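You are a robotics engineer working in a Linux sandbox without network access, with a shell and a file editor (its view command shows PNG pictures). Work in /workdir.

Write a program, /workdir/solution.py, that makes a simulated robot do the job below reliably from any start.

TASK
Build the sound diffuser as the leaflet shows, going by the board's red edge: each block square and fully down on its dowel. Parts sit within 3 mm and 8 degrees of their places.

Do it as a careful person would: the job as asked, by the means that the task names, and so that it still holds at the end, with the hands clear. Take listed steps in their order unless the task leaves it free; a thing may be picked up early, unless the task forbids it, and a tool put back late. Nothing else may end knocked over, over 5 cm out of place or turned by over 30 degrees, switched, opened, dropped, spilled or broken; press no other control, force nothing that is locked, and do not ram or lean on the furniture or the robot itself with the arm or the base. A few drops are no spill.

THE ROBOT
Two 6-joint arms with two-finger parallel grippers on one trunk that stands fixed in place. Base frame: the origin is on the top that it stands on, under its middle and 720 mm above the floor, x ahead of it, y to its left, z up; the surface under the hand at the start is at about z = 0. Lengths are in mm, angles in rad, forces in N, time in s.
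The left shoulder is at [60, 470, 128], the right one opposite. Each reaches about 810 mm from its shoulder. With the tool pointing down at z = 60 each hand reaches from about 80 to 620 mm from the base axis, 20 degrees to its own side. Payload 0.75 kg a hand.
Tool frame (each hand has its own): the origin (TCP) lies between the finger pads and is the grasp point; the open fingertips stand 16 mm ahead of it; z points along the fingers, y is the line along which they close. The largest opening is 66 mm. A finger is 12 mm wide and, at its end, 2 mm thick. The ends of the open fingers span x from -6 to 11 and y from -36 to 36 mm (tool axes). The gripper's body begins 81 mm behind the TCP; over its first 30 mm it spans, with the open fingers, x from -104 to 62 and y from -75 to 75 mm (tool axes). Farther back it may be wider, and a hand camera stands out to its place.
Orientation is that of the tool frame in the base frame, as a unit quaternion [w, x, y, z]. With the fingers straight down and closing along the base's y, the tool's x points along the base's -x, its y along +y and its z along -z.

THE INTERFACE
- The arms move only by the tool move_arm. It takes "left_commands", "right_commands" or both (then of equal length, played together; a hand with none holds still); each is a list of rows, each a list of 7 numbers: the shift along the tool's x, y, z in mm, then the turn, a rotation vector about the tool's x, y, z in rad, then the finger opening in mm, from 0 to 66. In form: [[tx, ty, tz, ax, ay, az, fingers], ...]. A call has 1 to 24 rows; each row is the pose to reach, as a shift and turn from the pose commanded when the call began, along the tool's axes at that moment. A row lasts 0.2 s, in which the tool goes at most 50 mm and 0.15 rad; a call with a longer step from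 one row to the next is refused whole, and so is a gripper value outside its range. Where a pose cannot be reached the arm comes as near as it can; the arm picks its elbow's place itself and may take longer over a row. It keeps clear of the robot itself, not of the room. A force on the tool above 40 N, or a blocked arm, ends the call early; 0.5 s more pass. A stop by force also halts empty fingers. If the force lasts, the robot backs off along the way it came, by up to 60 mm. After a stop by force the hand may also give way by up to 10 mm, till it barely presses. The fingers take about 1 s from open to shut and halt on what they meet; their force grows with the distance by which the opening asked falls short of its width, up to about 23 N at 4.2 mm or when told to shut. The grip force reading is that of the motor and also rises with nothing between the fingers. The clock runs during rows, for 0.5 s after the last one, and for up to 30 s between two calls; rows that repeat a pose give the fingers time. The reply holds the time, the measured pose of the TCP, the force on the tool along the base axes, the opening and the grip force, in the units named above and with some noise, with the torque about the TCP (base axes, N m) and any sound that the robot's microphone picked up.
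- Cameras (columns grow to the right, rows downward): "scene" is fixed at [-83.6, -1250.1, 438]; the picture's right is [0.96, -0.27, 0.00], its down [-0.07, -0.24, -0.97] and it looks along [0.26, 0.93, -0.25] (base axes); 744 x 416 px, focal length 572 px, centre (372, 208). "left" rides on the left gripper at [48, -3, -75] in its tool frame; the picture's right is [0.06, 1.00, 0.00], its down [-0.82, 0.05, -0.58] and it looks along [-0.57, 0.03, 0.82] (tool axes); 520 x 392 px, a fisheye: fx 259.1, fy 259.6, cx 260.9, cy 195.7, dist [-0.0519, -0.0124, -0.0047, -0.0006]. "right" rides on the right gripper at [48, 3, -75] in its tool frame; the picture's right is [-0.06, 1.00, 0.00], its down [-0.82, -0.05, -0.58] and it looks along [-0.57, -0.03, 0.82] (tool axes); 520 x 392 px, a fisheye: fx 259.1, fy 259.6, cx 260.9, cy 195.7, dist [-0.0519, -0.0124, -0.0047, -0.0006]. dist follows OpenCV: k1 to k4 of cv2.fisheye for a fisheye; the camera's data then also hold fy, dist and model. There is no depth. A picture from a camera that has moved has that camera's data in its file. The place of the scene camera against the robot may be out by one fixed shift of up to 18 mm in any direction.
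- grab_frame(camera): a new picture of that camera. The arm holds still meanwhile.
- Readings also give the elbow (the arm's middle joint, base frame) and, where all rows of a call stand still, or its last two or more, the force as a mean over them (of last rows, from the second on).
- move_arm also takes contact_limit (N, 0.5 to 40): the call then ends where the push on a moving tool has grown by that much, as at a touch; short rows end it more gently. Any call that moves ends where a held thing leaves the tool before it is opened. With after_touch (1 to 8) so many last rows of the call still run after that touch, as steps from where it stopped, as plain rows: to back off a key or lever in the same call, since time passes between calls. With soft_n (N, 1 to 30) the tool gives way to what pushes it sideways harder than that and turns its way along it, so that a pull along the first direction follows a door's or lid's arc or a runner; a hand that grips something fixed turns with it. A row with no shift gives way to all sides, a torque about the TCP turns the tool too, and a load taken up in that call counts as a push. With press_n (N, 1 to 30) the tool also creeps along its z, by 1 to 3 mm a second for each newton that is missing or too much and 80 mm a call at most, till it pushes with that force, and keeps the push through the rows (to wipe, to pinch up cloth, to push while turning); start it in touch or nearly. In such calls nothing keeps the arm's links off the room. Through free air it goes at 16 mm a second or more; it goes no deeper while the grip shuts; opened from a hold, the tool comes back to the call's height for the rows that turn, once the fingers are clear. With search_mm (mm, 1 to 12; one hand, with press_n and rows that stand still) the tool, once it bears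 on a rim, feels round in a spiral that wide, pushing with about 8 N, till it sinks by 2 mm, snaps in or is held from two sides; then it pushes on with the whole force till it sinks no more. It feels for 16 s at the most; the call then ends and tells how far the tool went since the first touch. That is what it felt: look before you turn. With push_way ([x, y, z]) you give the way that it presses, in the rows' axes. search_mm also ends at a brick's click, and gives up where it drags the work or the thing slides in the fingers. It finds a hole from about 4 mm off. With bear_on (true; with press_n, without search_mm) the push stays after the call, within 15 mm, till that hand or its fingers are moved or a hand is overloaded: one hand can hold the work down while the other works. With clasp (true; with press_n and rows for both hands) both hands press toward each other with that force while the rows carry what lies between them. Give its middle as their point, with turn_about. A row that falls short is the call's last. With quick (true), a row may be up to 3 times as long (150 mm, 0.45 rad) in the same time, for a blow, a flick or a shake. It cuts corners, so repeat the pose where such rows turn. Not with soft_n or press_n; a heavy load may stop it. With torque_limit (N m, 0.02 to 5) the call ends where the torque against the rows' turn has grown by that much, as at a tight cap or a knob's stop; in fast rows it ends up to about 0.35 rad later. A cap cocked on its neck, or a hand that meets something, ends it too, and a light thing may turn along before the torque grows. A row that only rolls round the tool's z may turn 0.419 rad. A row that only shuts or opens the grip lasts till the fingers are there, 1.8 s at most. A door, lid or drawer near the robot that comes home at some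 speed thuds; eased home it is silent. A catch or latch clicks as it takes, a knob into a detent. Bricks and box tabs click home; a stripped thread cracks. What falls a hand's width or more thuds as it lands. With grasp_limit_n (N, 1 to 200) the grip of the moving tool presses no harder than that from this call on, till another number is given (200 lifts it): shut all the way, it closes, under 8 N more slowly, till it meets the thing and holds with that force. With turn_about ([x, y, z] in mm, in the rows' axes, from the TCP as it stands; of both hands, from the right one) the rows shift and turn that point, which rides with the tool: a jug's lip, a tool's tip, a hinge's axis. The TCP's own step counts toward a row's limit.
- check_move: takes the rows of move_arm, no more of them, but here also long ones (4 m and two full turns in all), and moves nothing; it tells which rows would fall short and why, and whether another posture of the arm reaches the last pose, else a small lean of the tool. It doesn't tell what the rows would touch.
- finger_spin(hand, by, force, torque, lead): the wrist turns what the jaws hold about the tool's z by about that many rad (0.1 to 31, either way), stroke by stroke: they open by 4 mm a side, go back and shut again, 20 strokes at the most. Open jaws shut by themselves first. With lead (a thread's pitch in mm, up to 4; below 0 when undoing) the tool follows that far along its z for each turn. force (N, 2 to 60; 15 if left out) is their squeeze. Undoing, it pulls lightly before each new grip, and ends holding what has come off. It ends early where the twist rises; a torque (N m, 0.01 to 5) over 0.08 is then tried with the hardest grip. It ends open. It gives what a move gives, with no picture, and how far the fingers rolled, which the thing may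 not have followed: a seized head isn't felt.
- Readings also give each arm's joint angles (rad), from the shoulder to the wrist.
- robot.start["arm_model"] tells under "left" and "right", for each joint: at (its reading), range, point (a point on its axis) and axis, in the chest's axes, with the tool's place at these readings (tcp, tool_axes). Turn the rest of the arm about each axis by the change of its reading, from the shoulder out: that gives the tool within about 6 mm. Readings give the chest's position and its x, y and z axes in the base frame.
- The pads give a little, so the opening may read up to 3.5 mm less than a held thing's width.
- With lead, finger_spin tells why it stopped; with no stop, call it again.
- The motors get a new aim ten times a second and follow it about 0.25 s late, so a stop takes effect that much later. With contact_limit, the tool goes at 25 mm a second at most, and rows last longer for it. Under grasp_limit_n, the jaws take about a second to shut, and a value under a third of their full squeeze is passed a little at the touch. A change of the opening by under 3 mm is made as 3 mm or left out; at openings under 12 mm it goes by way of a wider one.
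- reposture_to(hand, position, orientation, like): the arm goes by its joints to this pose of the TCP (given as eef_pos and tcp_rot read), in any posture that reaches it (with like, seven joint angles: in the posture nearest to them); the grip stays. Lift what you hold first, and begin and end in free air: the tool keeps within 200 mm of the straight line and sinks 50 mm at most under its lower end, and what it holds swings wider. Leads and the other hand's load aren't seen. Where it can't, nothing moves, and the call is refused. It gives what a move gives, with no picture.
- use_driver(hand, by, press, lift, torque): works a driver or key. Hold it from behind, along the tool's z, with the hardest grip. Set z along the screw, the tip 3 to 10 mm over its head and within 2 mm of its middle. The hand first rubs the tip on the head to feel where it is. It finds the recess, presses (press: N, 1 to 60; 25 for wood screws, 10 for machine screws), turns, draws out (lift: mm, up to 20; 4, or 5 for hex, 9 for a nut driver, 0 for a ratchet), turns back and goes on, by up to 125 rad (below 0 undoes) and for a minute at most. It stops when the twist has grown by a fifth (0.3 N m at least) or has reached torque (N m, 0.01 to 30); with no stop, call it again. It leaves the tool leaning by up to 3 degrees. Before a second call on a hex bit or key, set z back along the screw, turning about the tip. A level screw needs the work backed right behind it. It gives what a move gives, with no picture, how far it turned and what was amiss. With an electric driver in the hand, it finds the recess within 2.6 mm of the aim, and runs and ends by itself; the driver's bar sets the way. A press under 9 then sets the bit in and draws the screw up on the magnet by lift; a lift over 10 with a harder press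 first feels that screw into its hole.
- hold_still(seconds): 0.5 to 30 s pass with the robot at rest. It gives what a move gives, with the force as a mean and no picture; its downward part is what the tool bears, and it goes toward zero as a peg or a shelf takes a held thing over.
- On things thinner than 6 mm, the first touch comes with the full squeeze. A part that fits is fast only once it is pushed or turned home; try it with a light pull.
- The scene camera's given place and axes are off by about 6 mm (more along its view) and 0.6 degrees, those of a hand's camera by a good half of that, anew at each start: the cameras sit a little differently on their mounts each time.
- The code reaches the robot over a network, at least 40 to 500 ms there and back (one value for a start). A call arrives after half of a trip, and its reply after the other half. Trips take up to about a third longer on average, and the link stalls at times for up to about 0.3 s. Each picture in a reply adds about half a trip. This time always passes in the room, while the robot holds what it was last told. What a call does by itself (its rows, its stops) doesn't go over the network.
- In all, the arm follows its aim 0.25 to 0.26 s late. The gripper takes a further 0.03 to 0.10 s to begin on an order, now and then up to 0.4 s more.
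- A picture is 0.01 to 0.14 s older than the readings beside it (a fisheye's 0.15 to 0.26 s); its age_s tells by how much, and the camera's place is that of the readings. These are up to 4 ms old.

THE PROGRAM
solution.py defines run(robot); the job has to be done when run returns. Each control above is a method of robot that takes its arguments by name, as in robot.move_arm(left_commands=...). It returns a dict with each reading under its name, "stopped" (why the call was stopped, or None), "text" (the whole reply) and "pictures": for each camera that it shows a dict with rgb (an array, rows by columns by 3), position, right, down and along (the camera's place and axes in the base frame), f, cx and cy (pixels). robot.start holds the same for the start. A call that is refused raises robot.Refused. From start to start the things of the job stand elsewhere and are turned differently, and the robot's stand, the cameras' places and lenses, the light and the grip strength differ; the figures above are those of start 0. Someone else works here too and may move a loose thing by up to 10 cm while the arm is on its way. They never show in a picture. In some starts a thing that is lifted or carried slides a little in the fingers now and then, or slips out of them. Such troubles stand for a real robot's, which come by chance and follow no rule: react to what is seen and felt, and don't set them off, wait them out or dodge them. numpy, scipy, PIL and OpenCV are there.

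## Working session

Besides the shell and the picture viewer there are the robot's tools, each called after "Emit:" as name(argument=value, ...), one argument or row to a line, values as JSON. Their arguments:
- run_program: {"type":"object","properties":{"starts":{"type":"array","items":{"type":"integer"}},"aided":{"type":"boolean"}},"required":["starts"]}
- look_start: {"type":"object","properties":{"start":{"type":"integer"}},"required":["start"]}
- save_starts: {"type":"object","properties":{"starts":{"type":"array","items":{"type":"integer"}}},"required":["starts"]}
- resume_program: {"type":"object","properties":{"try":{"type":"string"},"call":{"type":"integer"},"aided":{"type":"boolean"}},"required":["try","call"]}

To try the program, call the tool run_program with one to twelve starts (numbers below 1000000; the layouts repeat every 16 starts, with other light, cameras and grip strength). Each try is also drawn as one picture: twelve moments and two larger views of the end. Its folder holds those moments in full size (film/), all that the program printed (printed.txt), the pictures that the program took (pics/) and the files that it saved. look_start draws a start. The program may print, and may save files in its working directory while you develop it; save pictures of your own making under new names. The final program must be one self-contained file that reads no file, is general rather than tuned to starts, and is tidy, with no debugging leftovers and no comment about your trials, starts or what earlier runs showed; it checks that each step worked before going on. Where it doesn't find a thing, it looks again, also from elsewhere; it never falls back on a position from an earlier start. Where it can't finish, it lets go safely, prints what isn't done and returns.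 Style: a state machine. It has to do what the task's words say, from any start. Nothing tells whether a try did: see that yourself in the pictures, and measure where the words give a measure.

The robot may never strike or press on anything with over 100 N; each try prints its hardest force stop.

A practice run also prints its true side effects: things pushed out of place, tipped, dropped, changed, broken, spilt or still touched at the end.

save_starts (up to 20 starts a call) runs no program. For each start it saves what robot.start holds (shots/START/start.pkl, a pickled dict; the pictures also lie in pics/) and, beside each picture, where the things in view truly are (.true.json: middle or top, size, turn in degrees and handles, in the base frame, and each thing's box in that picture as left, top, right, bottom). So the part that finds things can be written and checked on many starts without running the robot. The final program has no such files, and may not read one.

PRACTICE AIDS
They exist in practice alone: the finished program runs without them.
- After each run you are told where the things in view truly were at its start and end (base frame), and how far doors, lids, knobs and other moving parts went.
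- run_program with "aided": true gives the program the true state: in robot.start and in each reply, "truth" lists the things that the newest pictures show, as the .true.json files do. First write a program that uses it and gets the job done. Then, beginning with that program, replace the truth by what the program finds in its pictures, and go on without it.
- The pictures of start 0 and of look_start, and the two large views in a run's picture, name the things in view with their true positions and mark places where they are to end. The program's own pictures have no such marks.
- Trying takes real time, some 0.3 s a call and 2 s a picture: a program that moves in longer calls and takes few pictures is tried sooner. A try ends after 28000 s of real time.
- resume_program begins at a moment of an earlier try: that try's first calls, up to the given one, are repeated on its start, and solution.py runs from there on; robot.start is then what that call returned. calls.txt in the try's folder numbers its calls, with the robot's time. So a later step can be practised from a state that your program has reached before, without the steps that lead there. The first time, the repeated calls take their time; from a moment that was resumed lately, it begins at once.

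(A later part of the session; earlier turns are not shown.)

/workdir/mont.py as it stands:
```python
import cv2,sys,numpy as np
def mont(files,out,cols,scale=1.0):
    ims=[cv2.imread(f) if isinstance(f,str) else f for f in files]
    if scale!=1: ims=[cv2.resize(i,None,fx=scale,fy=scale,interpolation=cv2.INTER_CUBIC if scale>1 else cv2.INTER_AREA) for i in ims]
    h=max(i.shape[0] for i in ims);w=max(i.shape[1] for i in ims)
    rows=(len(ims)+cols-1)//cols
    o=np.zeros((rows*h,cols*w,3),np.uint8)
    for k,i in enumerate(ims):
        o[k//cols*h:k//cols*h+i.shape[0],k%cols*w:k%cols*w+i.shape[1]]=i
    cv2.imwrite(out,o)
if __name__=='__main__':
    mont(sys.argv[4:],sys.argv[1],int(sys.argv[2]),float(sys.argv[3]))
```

View /workdir/v/a.png

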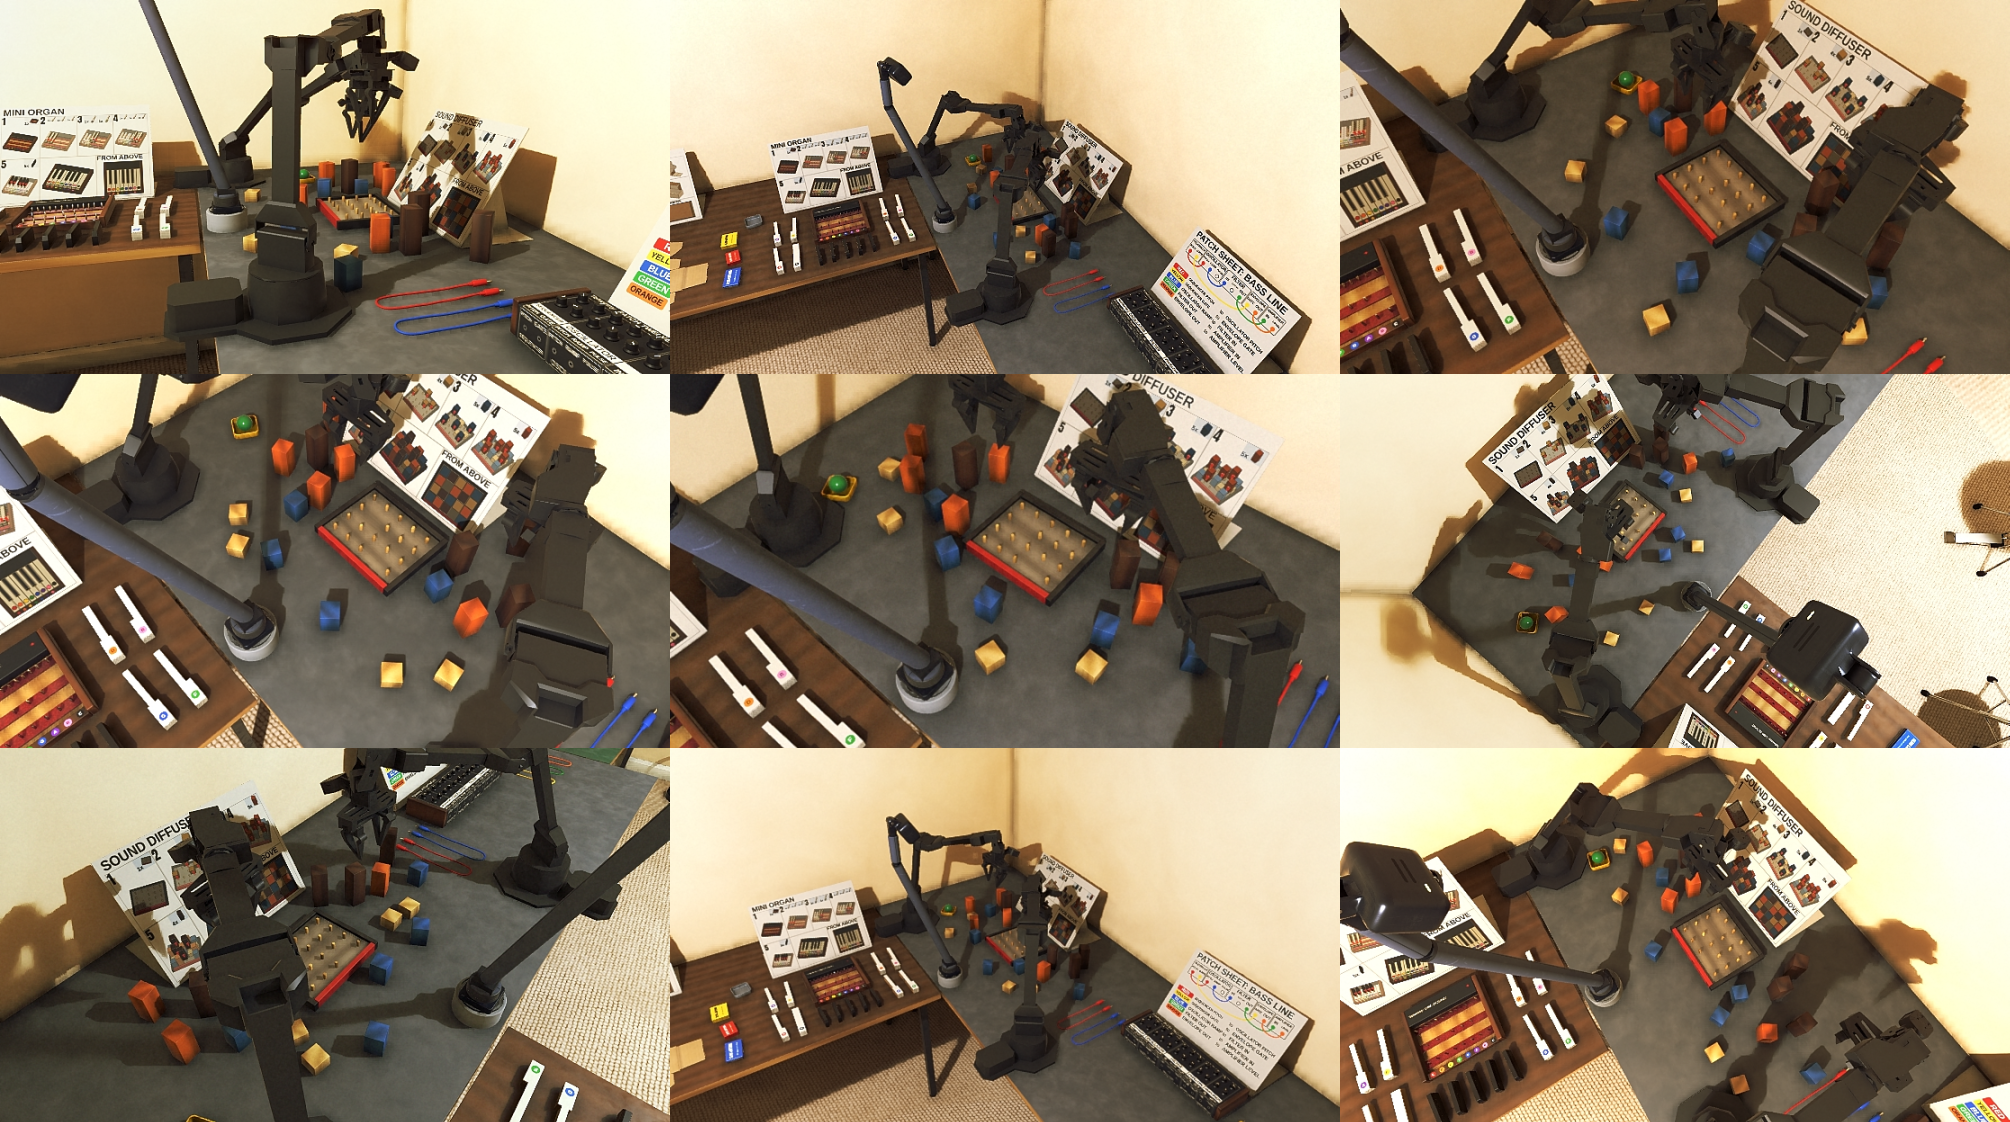

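View /workdir/v/b.png

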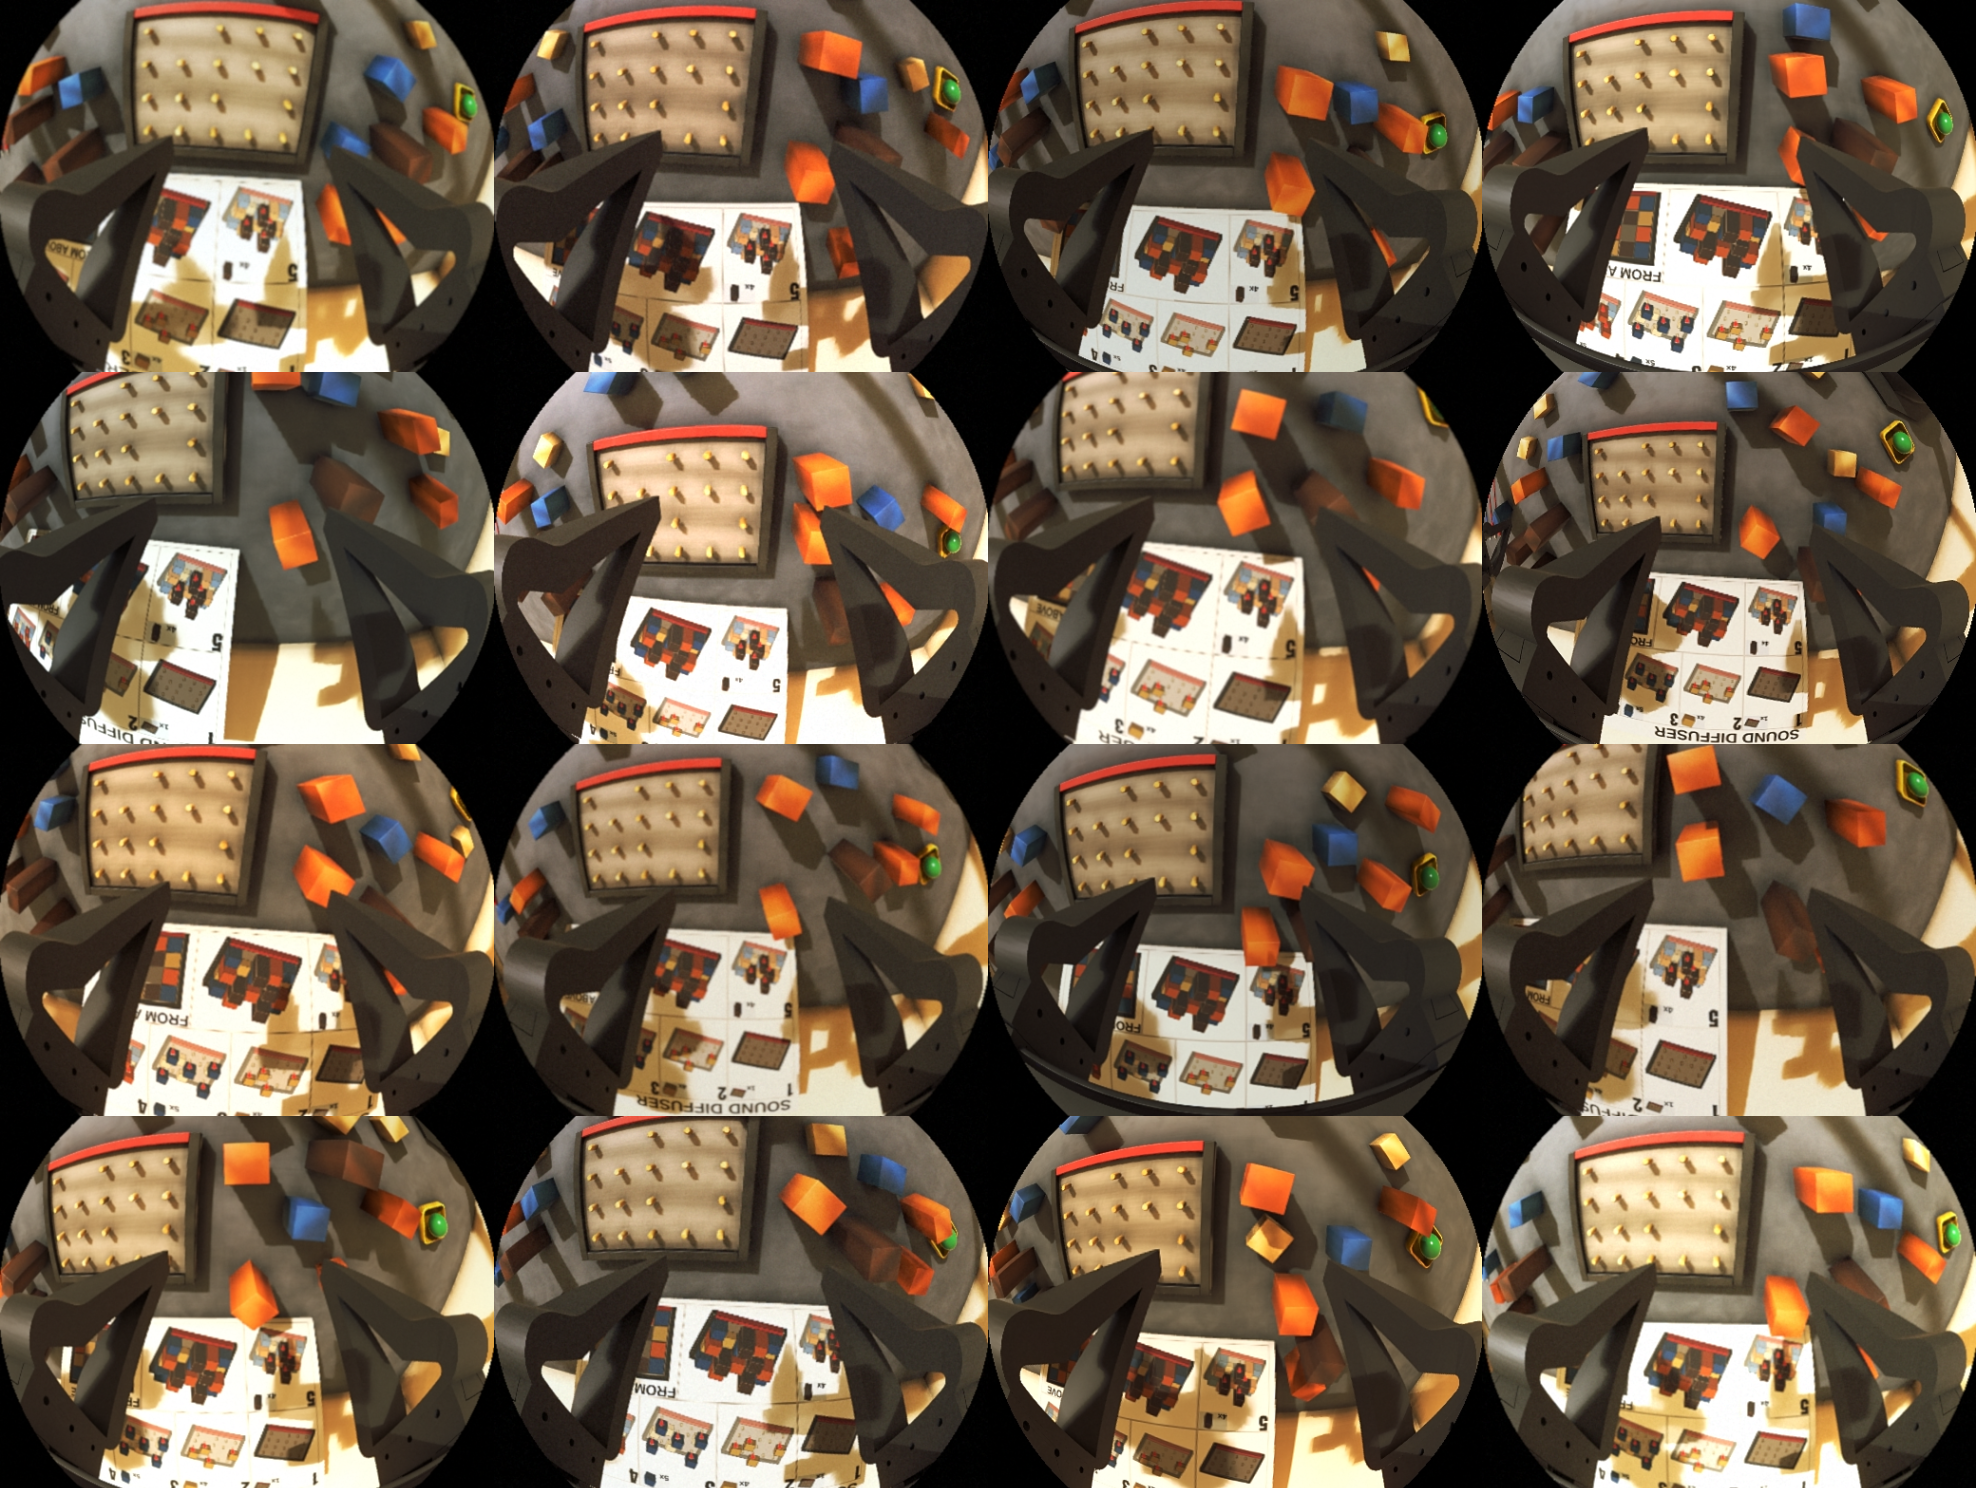

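View /workdir/v/c.png

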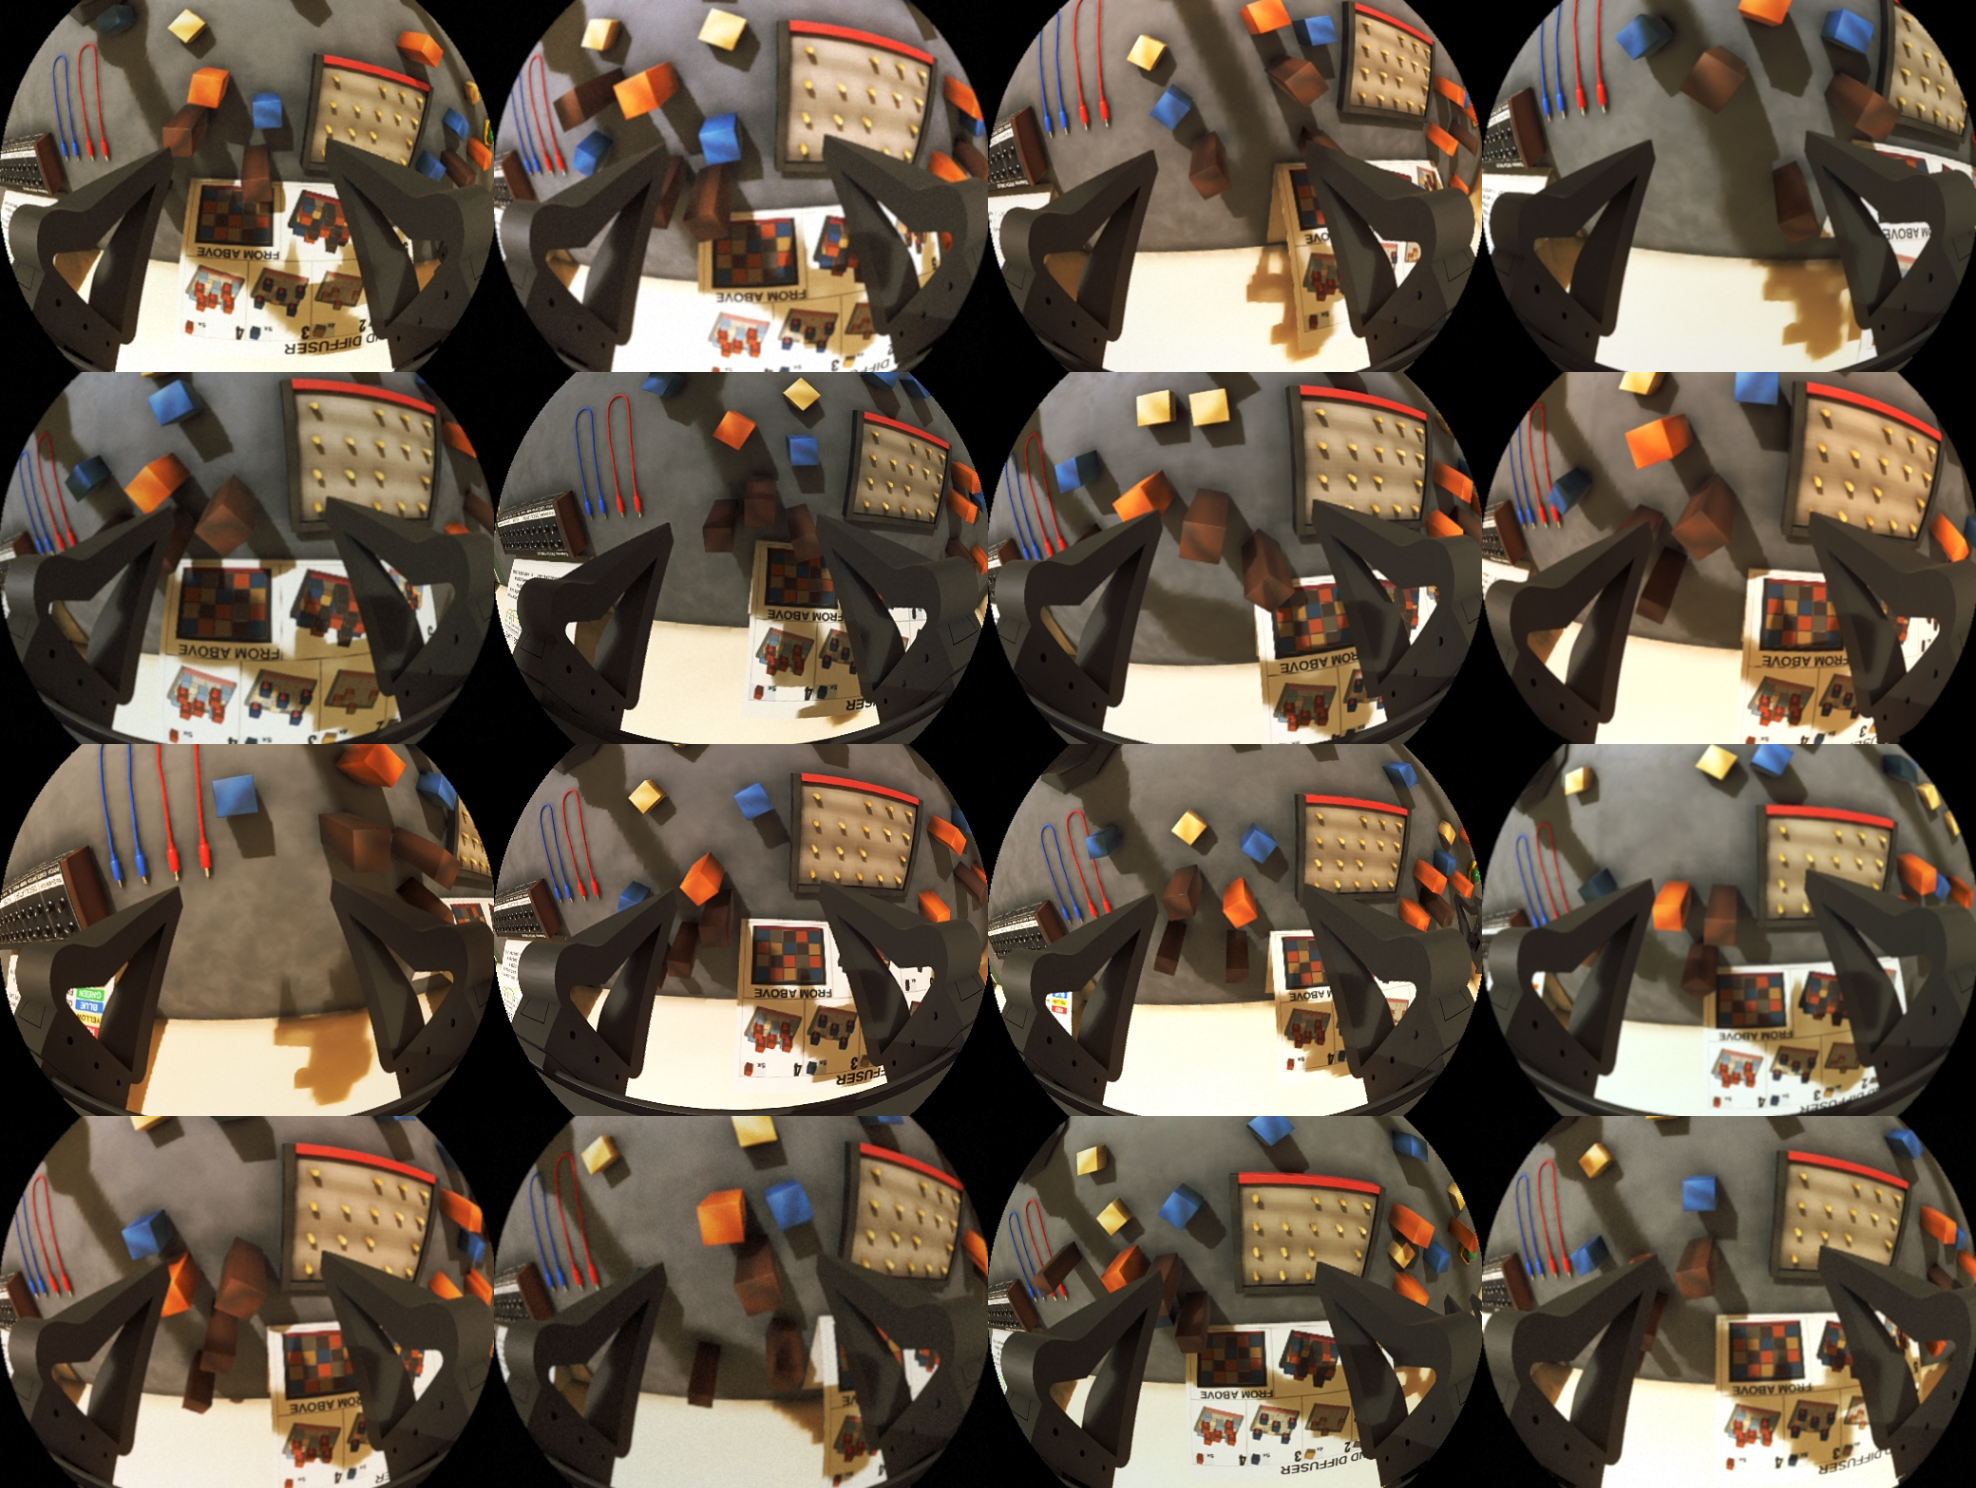

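```bash
cd /workdir && python3 -c "
import json,pickle,numpy as np
for s in range(16):
    T={}
    for c in ['scene','left','right']:
        for t in json.load(open(f'shots/{s}/pics/000_{c}.true.json'))['things']:
            T[(t['name'],tuple(t['centre']))]=t
    d=pickle.load(open(f'shots/{s}/start.pkl','rb'))
    print(s,len(T),set(k[0] for k in T), d['left_eef_pos'],d['right_eef_pos'],d['chest position'],d['pictures']['scene']['position'],d['pictures']['scene']['f'],d['pictures']['left']['f'],d['pictures']['left']['cx'],d['pictures']['left']['dist'])
    print('   ',' '.join('%d:(%d,%d,%d|%g)'%(t['size'][2],t['centre'][0],t['centre'][1],t['yaw'],t['foot_top_z'][0]) for t in T.values()))
"
python3 -c "
import cv2
a=cv2.imread('shots/3/pics/000_scene.png')[0:260,330:640]
cv2.imwrite('v/a.png',cv2.resize(a,None,fx=4,fy=4,interpolation=cv2.INTER_CUBIC))
"
python3 mont.py v/b.png 3 0.9 shots/{9..15}/pics/000_scene.png

```

```text
0 16 {'diffuser block'} [351.9, 27.6, 212.7] [296.9, -193.3, 293.5] [-0.1, 0.0, 128.0] [  -83.6 -1250.1   438. ] 571.5 259.1 260.9 [-0.0519 -0.0124 -0.0047 -0.0006]
    30:(92,223,155|0) 30:(47,-174,-54|0) 30:(220,-293,136|0) 30:(221,256,32|0) 55:(345,-176,-82|0) 55:(408,159,-105|0) 55:(306,202,64|0) 55:(135,-142,-36|0) 55:(187,-410,110|0) 80:(197,54,-23|0) 80:(346,321,-69|0) 80:(515,268,-60|0) 80:(310,-254,78|0) 80:(502,176,-107|0) 105:(495,-363,-134|0) 105:(368,-285,-3|0)
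1 16 {'diffuser block'} [342.3, 83.3, 213.7] [321.4, -144.3, 213.7] [0.1, 0.2, 127.9] [ -397.5 -1611.5  1354.5] 571.5 259.1 260.9 [-0.0519 -0.0124 -0.0047 -0.0006]
    30:(278,321,-55|0) 30:(265,-170,-25|0) 30:(238,-323,64|0) 30:(184,191,87|0) 55:(391,-176,99|0) 55:(325,235,18|0) 55:(155,74,119|0) 55:(158,-200,-99|0) 55:(403,-367,-36|0) 80:(293,175,-90|0) 80:(342,408,-97|0) 80:(572,284,99|0) 80:(321,-250,-77|0) 80:(430,180,-3|0) 105:(315,-320,-169|0) 105:(446,-255,-93|0)
2 16 {'diffuser block'} [349.6, 42.1, 212.3] [396.3, -355.9, 268.4] [-0.0, -0.1, 128.0] [-135.7 -583.8  900.8] 571.5 259.1 260.9 [-0.0519 -0.0124 -0.0047 -0.0006]
    30:(117,173,137|0) 30:(71,-227,-12|0) 30:(348,-442,-125|0) 30:(265,247,16|0) 55:(320,-221,-71|0) 55:(354,190,-74|0) 55:(118,-10,-60|0) 55:(162,-192,-117|0) 55:(427,-412,47|0) 80:(349,115,86|0) 80:(371,264,-87|0) 80:(607,330,63|0) 80:(309,-294,-66|0) 80:(464,118,169|0) 105:(504,-365,116|0) 105:(496,-203,-101|0)
3 16 {'diffuser block'} [341.5, 87.0, 213.5] [405.7, -283.9, 214.6] [-0.2, 0.1, 128.0] [-153.2 -415.3  929.9] 565.5 259.1 260.9 [-0.0519 -0.0124 -0.0047 -0.0006]
    30:(103,185,120|0) 30:(141,-238,-135|0) 30:(219,-308,-79|0) 30:(154,254,-39|0) 55:(339,-173,-104|0) 55:(259,179,-177|0) 55:(138,112,63|0) 55:(133,-77,136|0) 55:(354,-390,-146|0) 80:(319,168,-167|0) 80:(325,301,-67|0) 80:(512,339,-114|0) 80:(324,-264,-108|0) 80:(419,194,-112|0) 105:(400,-307,-126|0) 105:(550,-214,-58|0)
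4 16 {'diffuser block'} [371.2, 191.0, 214.1] [339.2, -94.0, 213.6] [-0.1, -0.1, 127.9] [-185.8 -330.1  840.3] 571.5 259.1 260.9 [-0.0519 -0.0124 -0.0047 -0.0006]
    30:(309,440,10|0) 30:(102,-50,165|0) 30:(200,-194,-92|0) 30:(203,321,-99|0) 55:(268,-174,17|0) 55:(292,270,173|0) 55:(211,161,67|0) 55:(175,19,98|0) 55:(326,-320,-65|0) 80:(287,206,-85|0) 80:(315,365,116|0) 80:(393,436,-62|0) 80:(353,-205,-59|0) 80:(464,242,113|0) 105:(419,-296,-9|0) 105:(421,-209,-71|0)
5 16 {'diffuser block'} [286.7, 20.7, 213.3] [328.2, -311.0, 302.0] [-0.0, 0.1, 127.9] [  48.    68.6 1077.7] 348.1 259.1 260.9 [-0.0519 -0.0124 -0.0047 -0.0006]
    30:(128,280,110|0) 30:(101,-136,-51|0) 30:(245,-249,138|0) 30:(104,130,100|0) 55:(330,-248,-84|0) 55:(338,207,-134|0) 55:(165,-40,135|0) 55:(178,-123,156|0) 55:(216,-445,-31|0) 80:(304,109,-73|0) 80:(311,327,-9|0) 80:(495,297,-76|0) 80:(301,-339,-122|0) 80:(368,113,-91|0) 105:(443,-361,1|0) 105:(402,-306,-90|0)
6 16 {'diffuser block'} [398.9, 252.3, 214.7] [341.9, -80.0, 212.9] [0.1, -0.1, 128.0] [-122.   603.7  808.9] 512.0 259.1 260.9 [-0.0519 -0.0124 -0.0047 -0.0006]
    30:(180,299,-9|0) 30:(277,-100,-178|0) 30:(265,-160,-94|0) 30:(246,279,-114|0) 55:(203,53,-80|0) 55:(329,354,-93|0) 55:(113,200,-71|0) 55:(196,-95,-61|0) 55:(312,-277,89|0) 80:(351,263,-99|0) 80:(391,436,-85|0) 80:(518,419,103|0) 80:(367,-181,-162|0) 80:(443,260,26|0) 105:(422,-299,23|0) 105:(398,-116,-108|0)
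7 16 {'diffuser block'} [311.6, 166.9, 285.5] [333.6, -110.1, 213.6] [0.2, -0.0, 127.9] [ -657.5 -1472.4  1369.7] 571.5 259.1 260.9 [-0.0519 -0.0124 -0.0047 -0.0006]
    30:(293,342,-174|0) 30:(169,-176,-72|0) 30:(245,-226,66|0) 30:(139,281,149|0) 55:(267,-102,-1|0) 55:(384,331,-80|0) 55:(216,180,-84|0) 55:(154,-36,-36|0) 55:(377,-352,-137|0) 80:(250,249,-119|0) 80:(314,402,170|0) 80:(484,391,171|0) 80:(321,-194,104|0) 80:(407,217,61|0) 105:(509,-214,-116|0) 105:(441,-242,68|0)
8 16 {'diffuser block'} [349.4, 48.0, 212.4] [394.6, -469.2, 207.6] [-0.0, 0.1, 128.0] [  40.4 -322.  1044.5] 409.3 259.1 260.9 [-0.0519 -0.0124 -0.0047 -0.0006]
    30:(267,401,144|0) 30:(168,-307,-92|0) 30:(179,-405,-106|0) 30:(178,234,115|0) 55:(312,-213,-112|0) 55:(322,218,-126|0) 55:(173,19,24|0) 55:(231,-237,-67|0) 55:(354,-481,4|0) 80:(294,128,-147|0) 80:(315,313,-4|0) 80:(515,318,172|0) 80:(310,-339,55|0) 80:(384,139,-107|0) 105:(396,-368,96|0) 105:(484,-235,129|0)
9 16 {'diffuser block'} [332.8, 118.8, 253.7] [310.6, -167.9, 284.5] [-0.0, 0.0, 128.0] [-402.  -856.8 1531.3] 571.5 259.1 260.9 [-0.0519 -0.0124 -0.0047 -0.0006]
    30:(114,280,55|0) 30:(273,-320,-55|0) 30:(177,-265,-133|0) 30:(43,118,-158|0) 55:(296,-166,-63|0) 55:(255,243,-178|0) 55:(130,105,76|0) 55:(163,-74,-95|0) 55:(446,-377,150|0) 80:(299,171,-112|0) 80:(275,382,178|0) 80:(362,359,104|0) 80:(406,-241,35|0) 80:(455,186,-68|0) 105:(576,-360,19|0) 105:(533,-289,-100|0)
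10 16 {'diffuser block'} [334.9, 110.0, 213.6] [278.1, -218.6, 308.9] [0.1, 0.1, 127.8] [-160.9 -866.9 1025.7] 571.5 259.1 260.9 [-0.0519 -0.0124 -0.0047 -0.0006]
    30:(123,259,100|0) 30:(135,-193,98|0) 30:(295,-276,43|0) 30:(279,254,-119|0) 55:(328,-177,-127|0) 55:(348,244,-80|0) 55:(186,83,33|0) 55:(122,-87,104|0) 55:(287,-424,87|0) 80:(380,181,-100|0) 80:(267,355,-107|0) 80:(388,328,-8|0) 80:(421,-212,-64|0) 80:(475,161,-90|0) 105:(494,-342,-117|0) 105:(386,-294,-84|0)
11 16 {'diffuser block'} [383.6, 233.6, 214.2] [273.9, -89.9, 267.5] [0.1, 0.0, 128.1] [ -62.6 -473.7  875.9] 484.3 259.1 260.9 [-0.0519 -0.0124 -0.0047 -0.0006]
    30:(182,254,35|0) 30:(191,-111,-125|0) 30:(167,-329,-93|0) 30:(211,347,-57|0) 55:(188,-44,-118|0) 55:(352,291,-116|0) 55:(156,167,-94|0) 55:(95,-16,148|0) 55:(354,-316,-70|0) 80:(331,207,-74|0) 80:(354,383,-72|0) 80:(531,405,96|0) 80:(387,-186,174|0) 80:(413,219,13|0) 105:(438,-324,-21|0) 105:(493,-155,-53|0)
12 16 {'diffuser block'} [322.7, 142.8, 214.4] [315.5, -157.6, 214.2] [-0.1, -0.0, 128.0] [ -195.  -1233.8  1117.8] 571.5 259.1 260.9 [-0.0519 -0.0124 -0.0047 -0.0006]
    30:(185,340,-129|0) 30:(77,-151,-2|0) 30:(196,-261,107|0) 30:(206,260,64|0) 55:(204,-169,-84|0) 55:(343,235,3|0) 55:(199,151,128|0) 55:(176,18,24|0) 55:(352,-272,-80|0) 80:(287,159,-83|0) 80:(308,344,-12|0) 80:(425,300,-156|0) 80:(414,-244,-72|0) 80:(442,184,47|0) 105:(602,-241,-123|0) 105:(490,-194,-106|0)
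13 16 {'diffuser block'} [367.8, 197.8, 214.1] [328.6, -124.9, 214.3] [-0.1, -0.1, 128.0] [  86.1  232.4 1044.6] 331.6 259.1 260.9 [-0.0519 -0.0124 -0.0047 -0.0006]
    30:(163,334,-99|0) 30:(249,-118,102|0) 30:(245,-308,-158|0) 30:(281,289,-79|0) 55:(335,-86,-155|0) 55:(304,362,-93|0) 55:(162,258,-82|0) 55:(201,25,-73|0) 55:(444,-278,-25|0) 80:(199,170,-165|0) 80:(336,445,-56|0) 80:(419,434,-179|0) 80:(344,-152,-86|0) 80:(356,269,58|0) 105:(584,-203,169|0) 105:(533,-85,74|0)
14 16 {'diffuser block'} [324.4, 140.0, 214.2] [265.4, -111.7, 269.2] [-0.1, -0.0, 127.9] [-121.6  -59.4 1369.5] 571.5 259.1 260.9 [-0.0519 -0.0124 -0.0047 -0.0006]
    30:(219,324,139|0) 30:(295,-286,-60|0) 30:(194,-310,175|0) 30:(364,179,-122|0) 55:(189,-62,-138|0) 55:(359,273,8|0) 55:(169,157,-177|0) 55:(290,-176,47|0) 55:(464,-237,8|0) 80:(301,164,-99|0) 80:(292,343,84|0) 80:(561,259,-31|0) 80:(376,-278,-75|0) 80:(434,213,-89|0) 105:(348,-409,-79|0) 105:(394,-218,95|0)
15 16 {'diffuser block'} [339.9, 94.2, 213.4] [309.5, -169.9, 269.3] [-0.2, -0.1, 128.0] [-431.6 -792.7  868.7] 571.5 259.1 260.9 [-0.0519 -0.0124 -0.0047 -0.0006]
    30:(207,345,-92|0) 30:(185,-261,-93|0) 30:(249,-365,122|0) 30:(119,153,6|0) 55:(316,-209,-90|0) 55:(312,275,-80|0) 55:(187,87,49|0) 55:(161,-130,-57|0) 55:(399,-395,-163|0) 80:(304,184,-79|0) 80:(358,369,164|0) 80:(581,337,91|0) 80:(435,-305,4|0) 80:(454,166,-92|0) 105:(569,-344,10|0) 105:(503,-300,72|0)
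```

View /workdir/v/a.png

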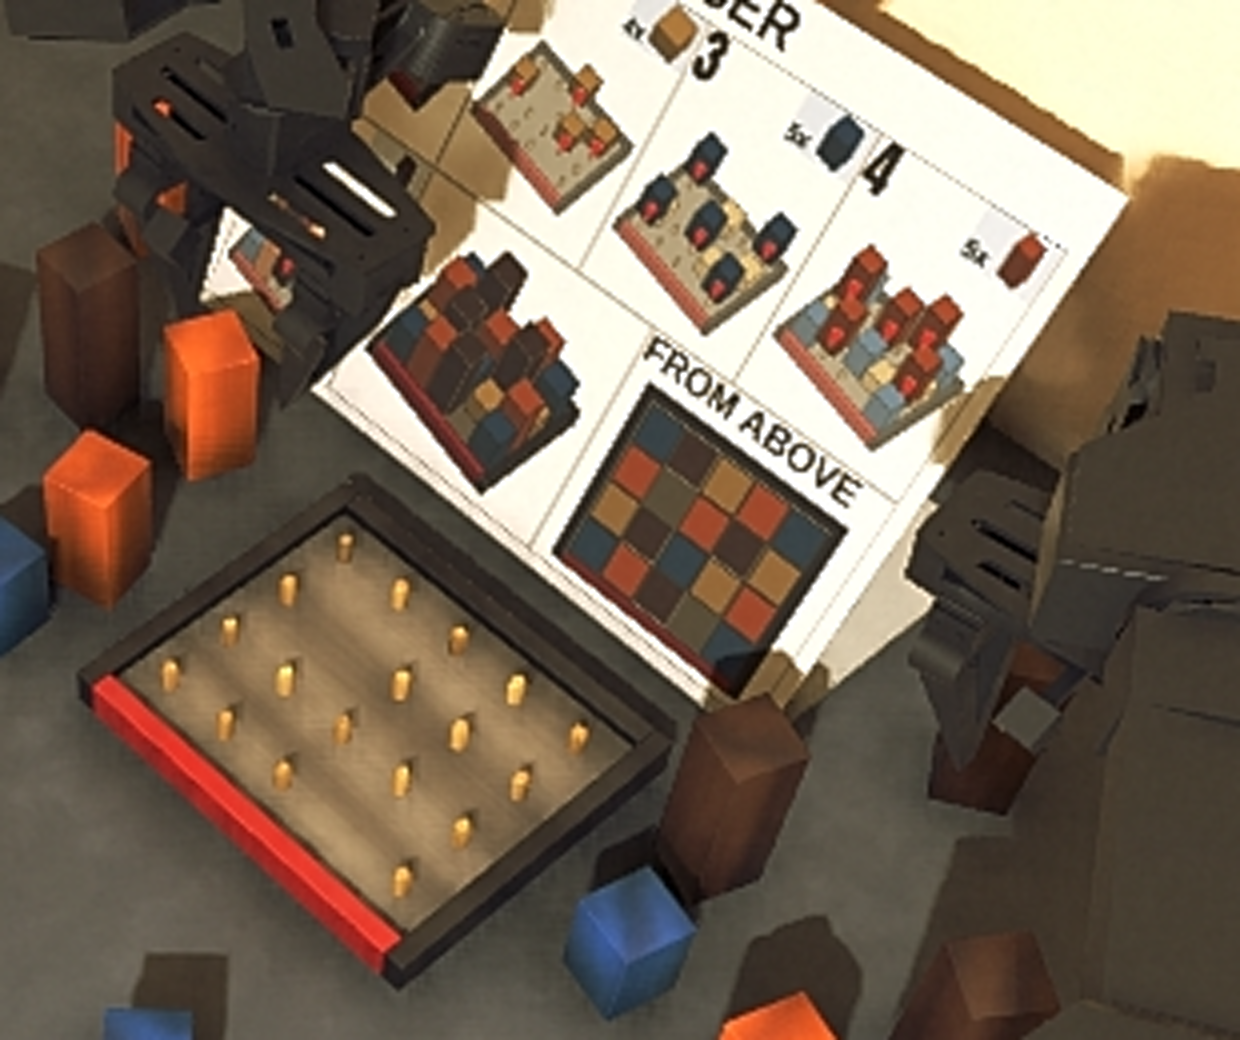

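View /workdir/v/b.png

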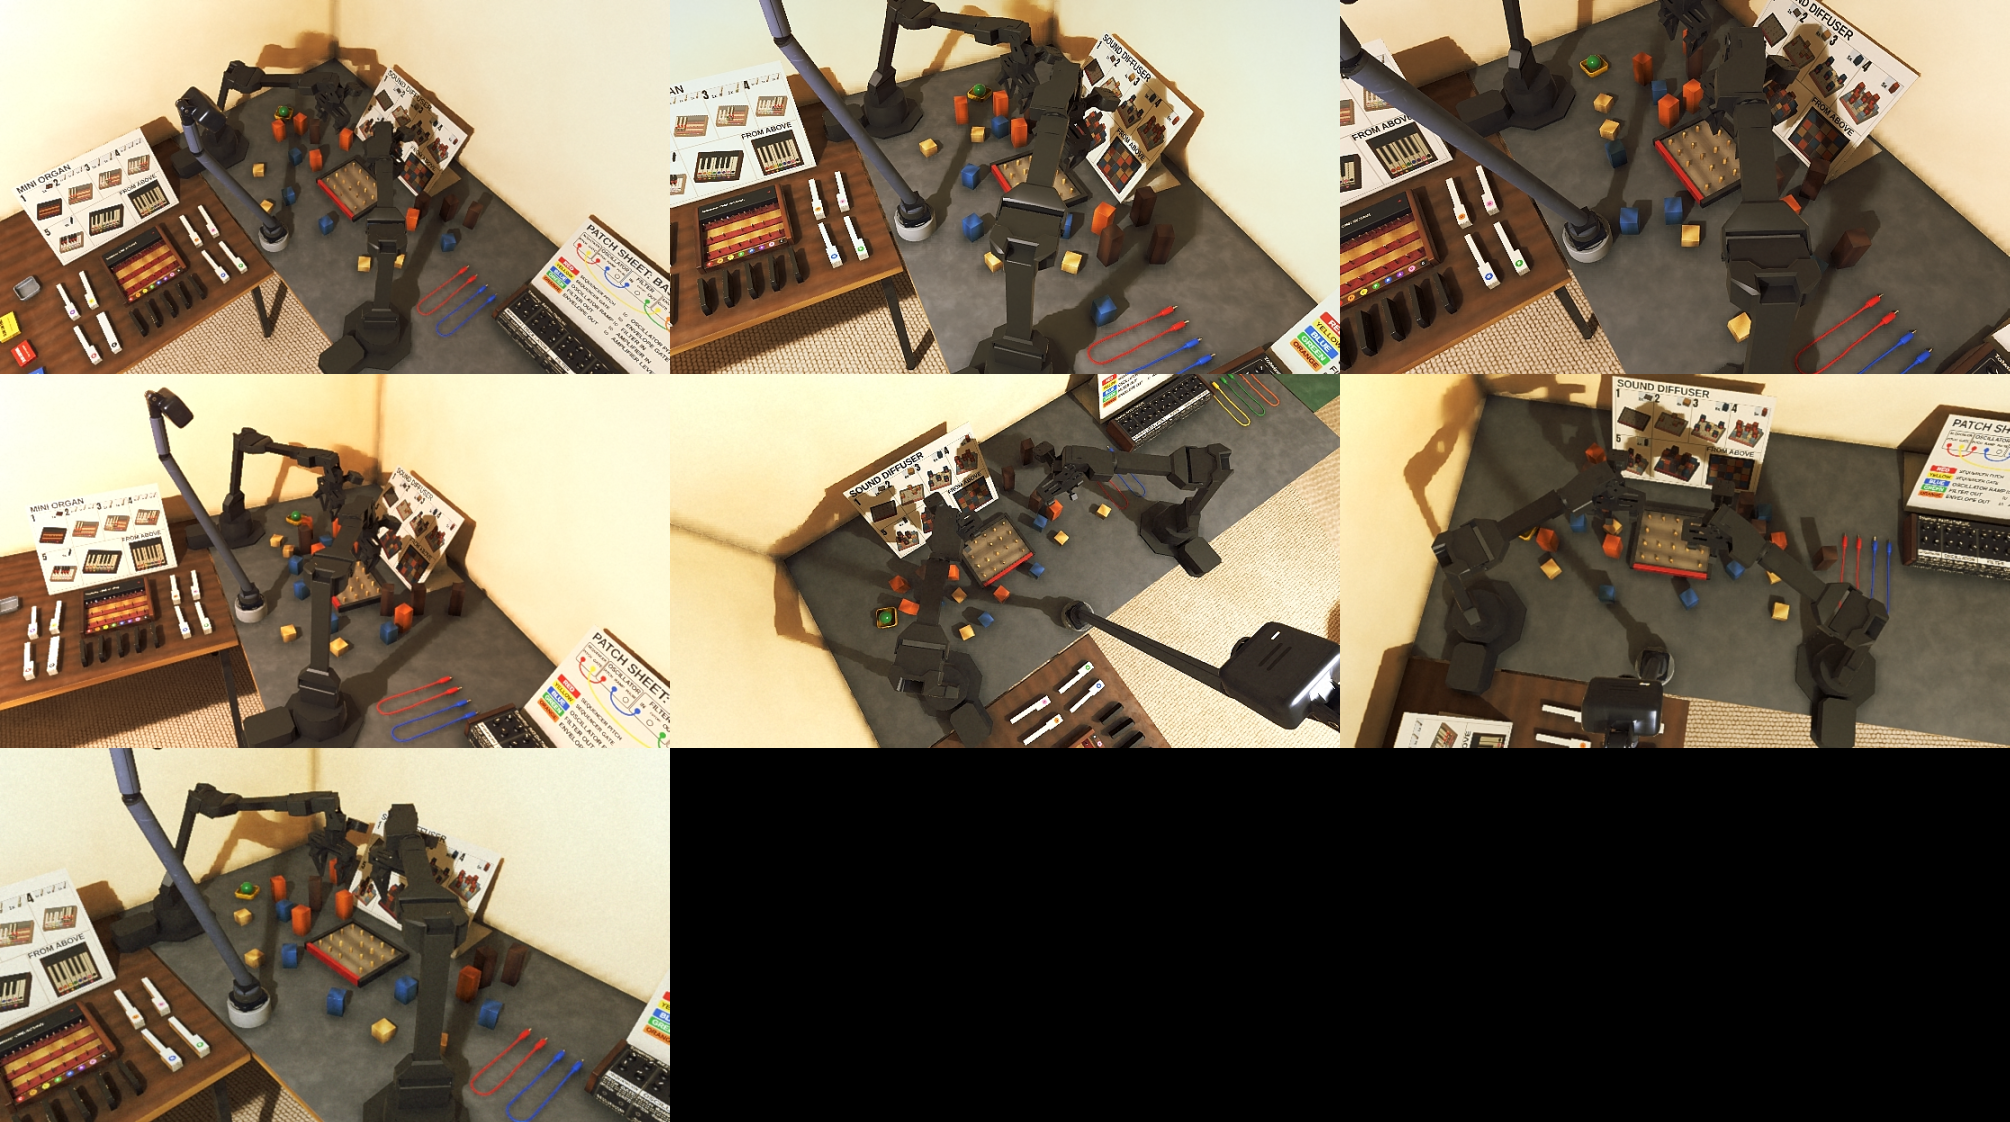

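Emit:
look_start(
  start=3,
)

```text
t: 0.0
left_eef_pos: [341.5, 87.0, 213.5]
left_tcp_rot: [-0.007, 0.003, 1.0, 0.009]
left_contact_force: [0.7, -0.8, 0.2]
left_ft_torque: [0.03, 0.03, 0.03]
left_grip_width: 66.0
left_finger_force: 0.0
left_joint angles: [0.937, 0.443, 0.0, 0.995, 0.002, 1.726, 0.93]
left_elbow: [168.1, 323.0, 373.0]
right_eef_pos: [405.7, -283.9, 214.6]
right_tcp_rot: [-0.01, -0.002, 1.0, -0.005]
right_contact_force: [-1.0, -0.3, -0.2]
right_ft_torque: [0.03, -0.01, -0.05]
right_grip_width: 66.0
right_finger_force: 0.0
right_joint angles: [0.494, 0.126, 0.0, 1.457, 0.002, 1.581, 0.489]
right_elbow: [145.0, -424.2, 418.1]
chest position: [-0.2, 0.1, 128.0]
chest axes: [[1.0, 0.0, 0.0], [0.0, 1.0, 0.0], [0.0, 0.0, 1.0]]
pictures: runs/002_start3/pics/000_scene.png, runs/002_start3/pics/000_right.png, runs/002_start3/pics/000_left.png
```

```bash
cd /workdir && python3 mont.py v/a.png 2 1.3 runs/002_start3/pics/000_scene.png runs/002_start3/pics/000_right.png runs/002_start3/pics/000_left.png; ls runs runs/*
```

```text
runs:
002_start3

runs/002_start3:
pics
```

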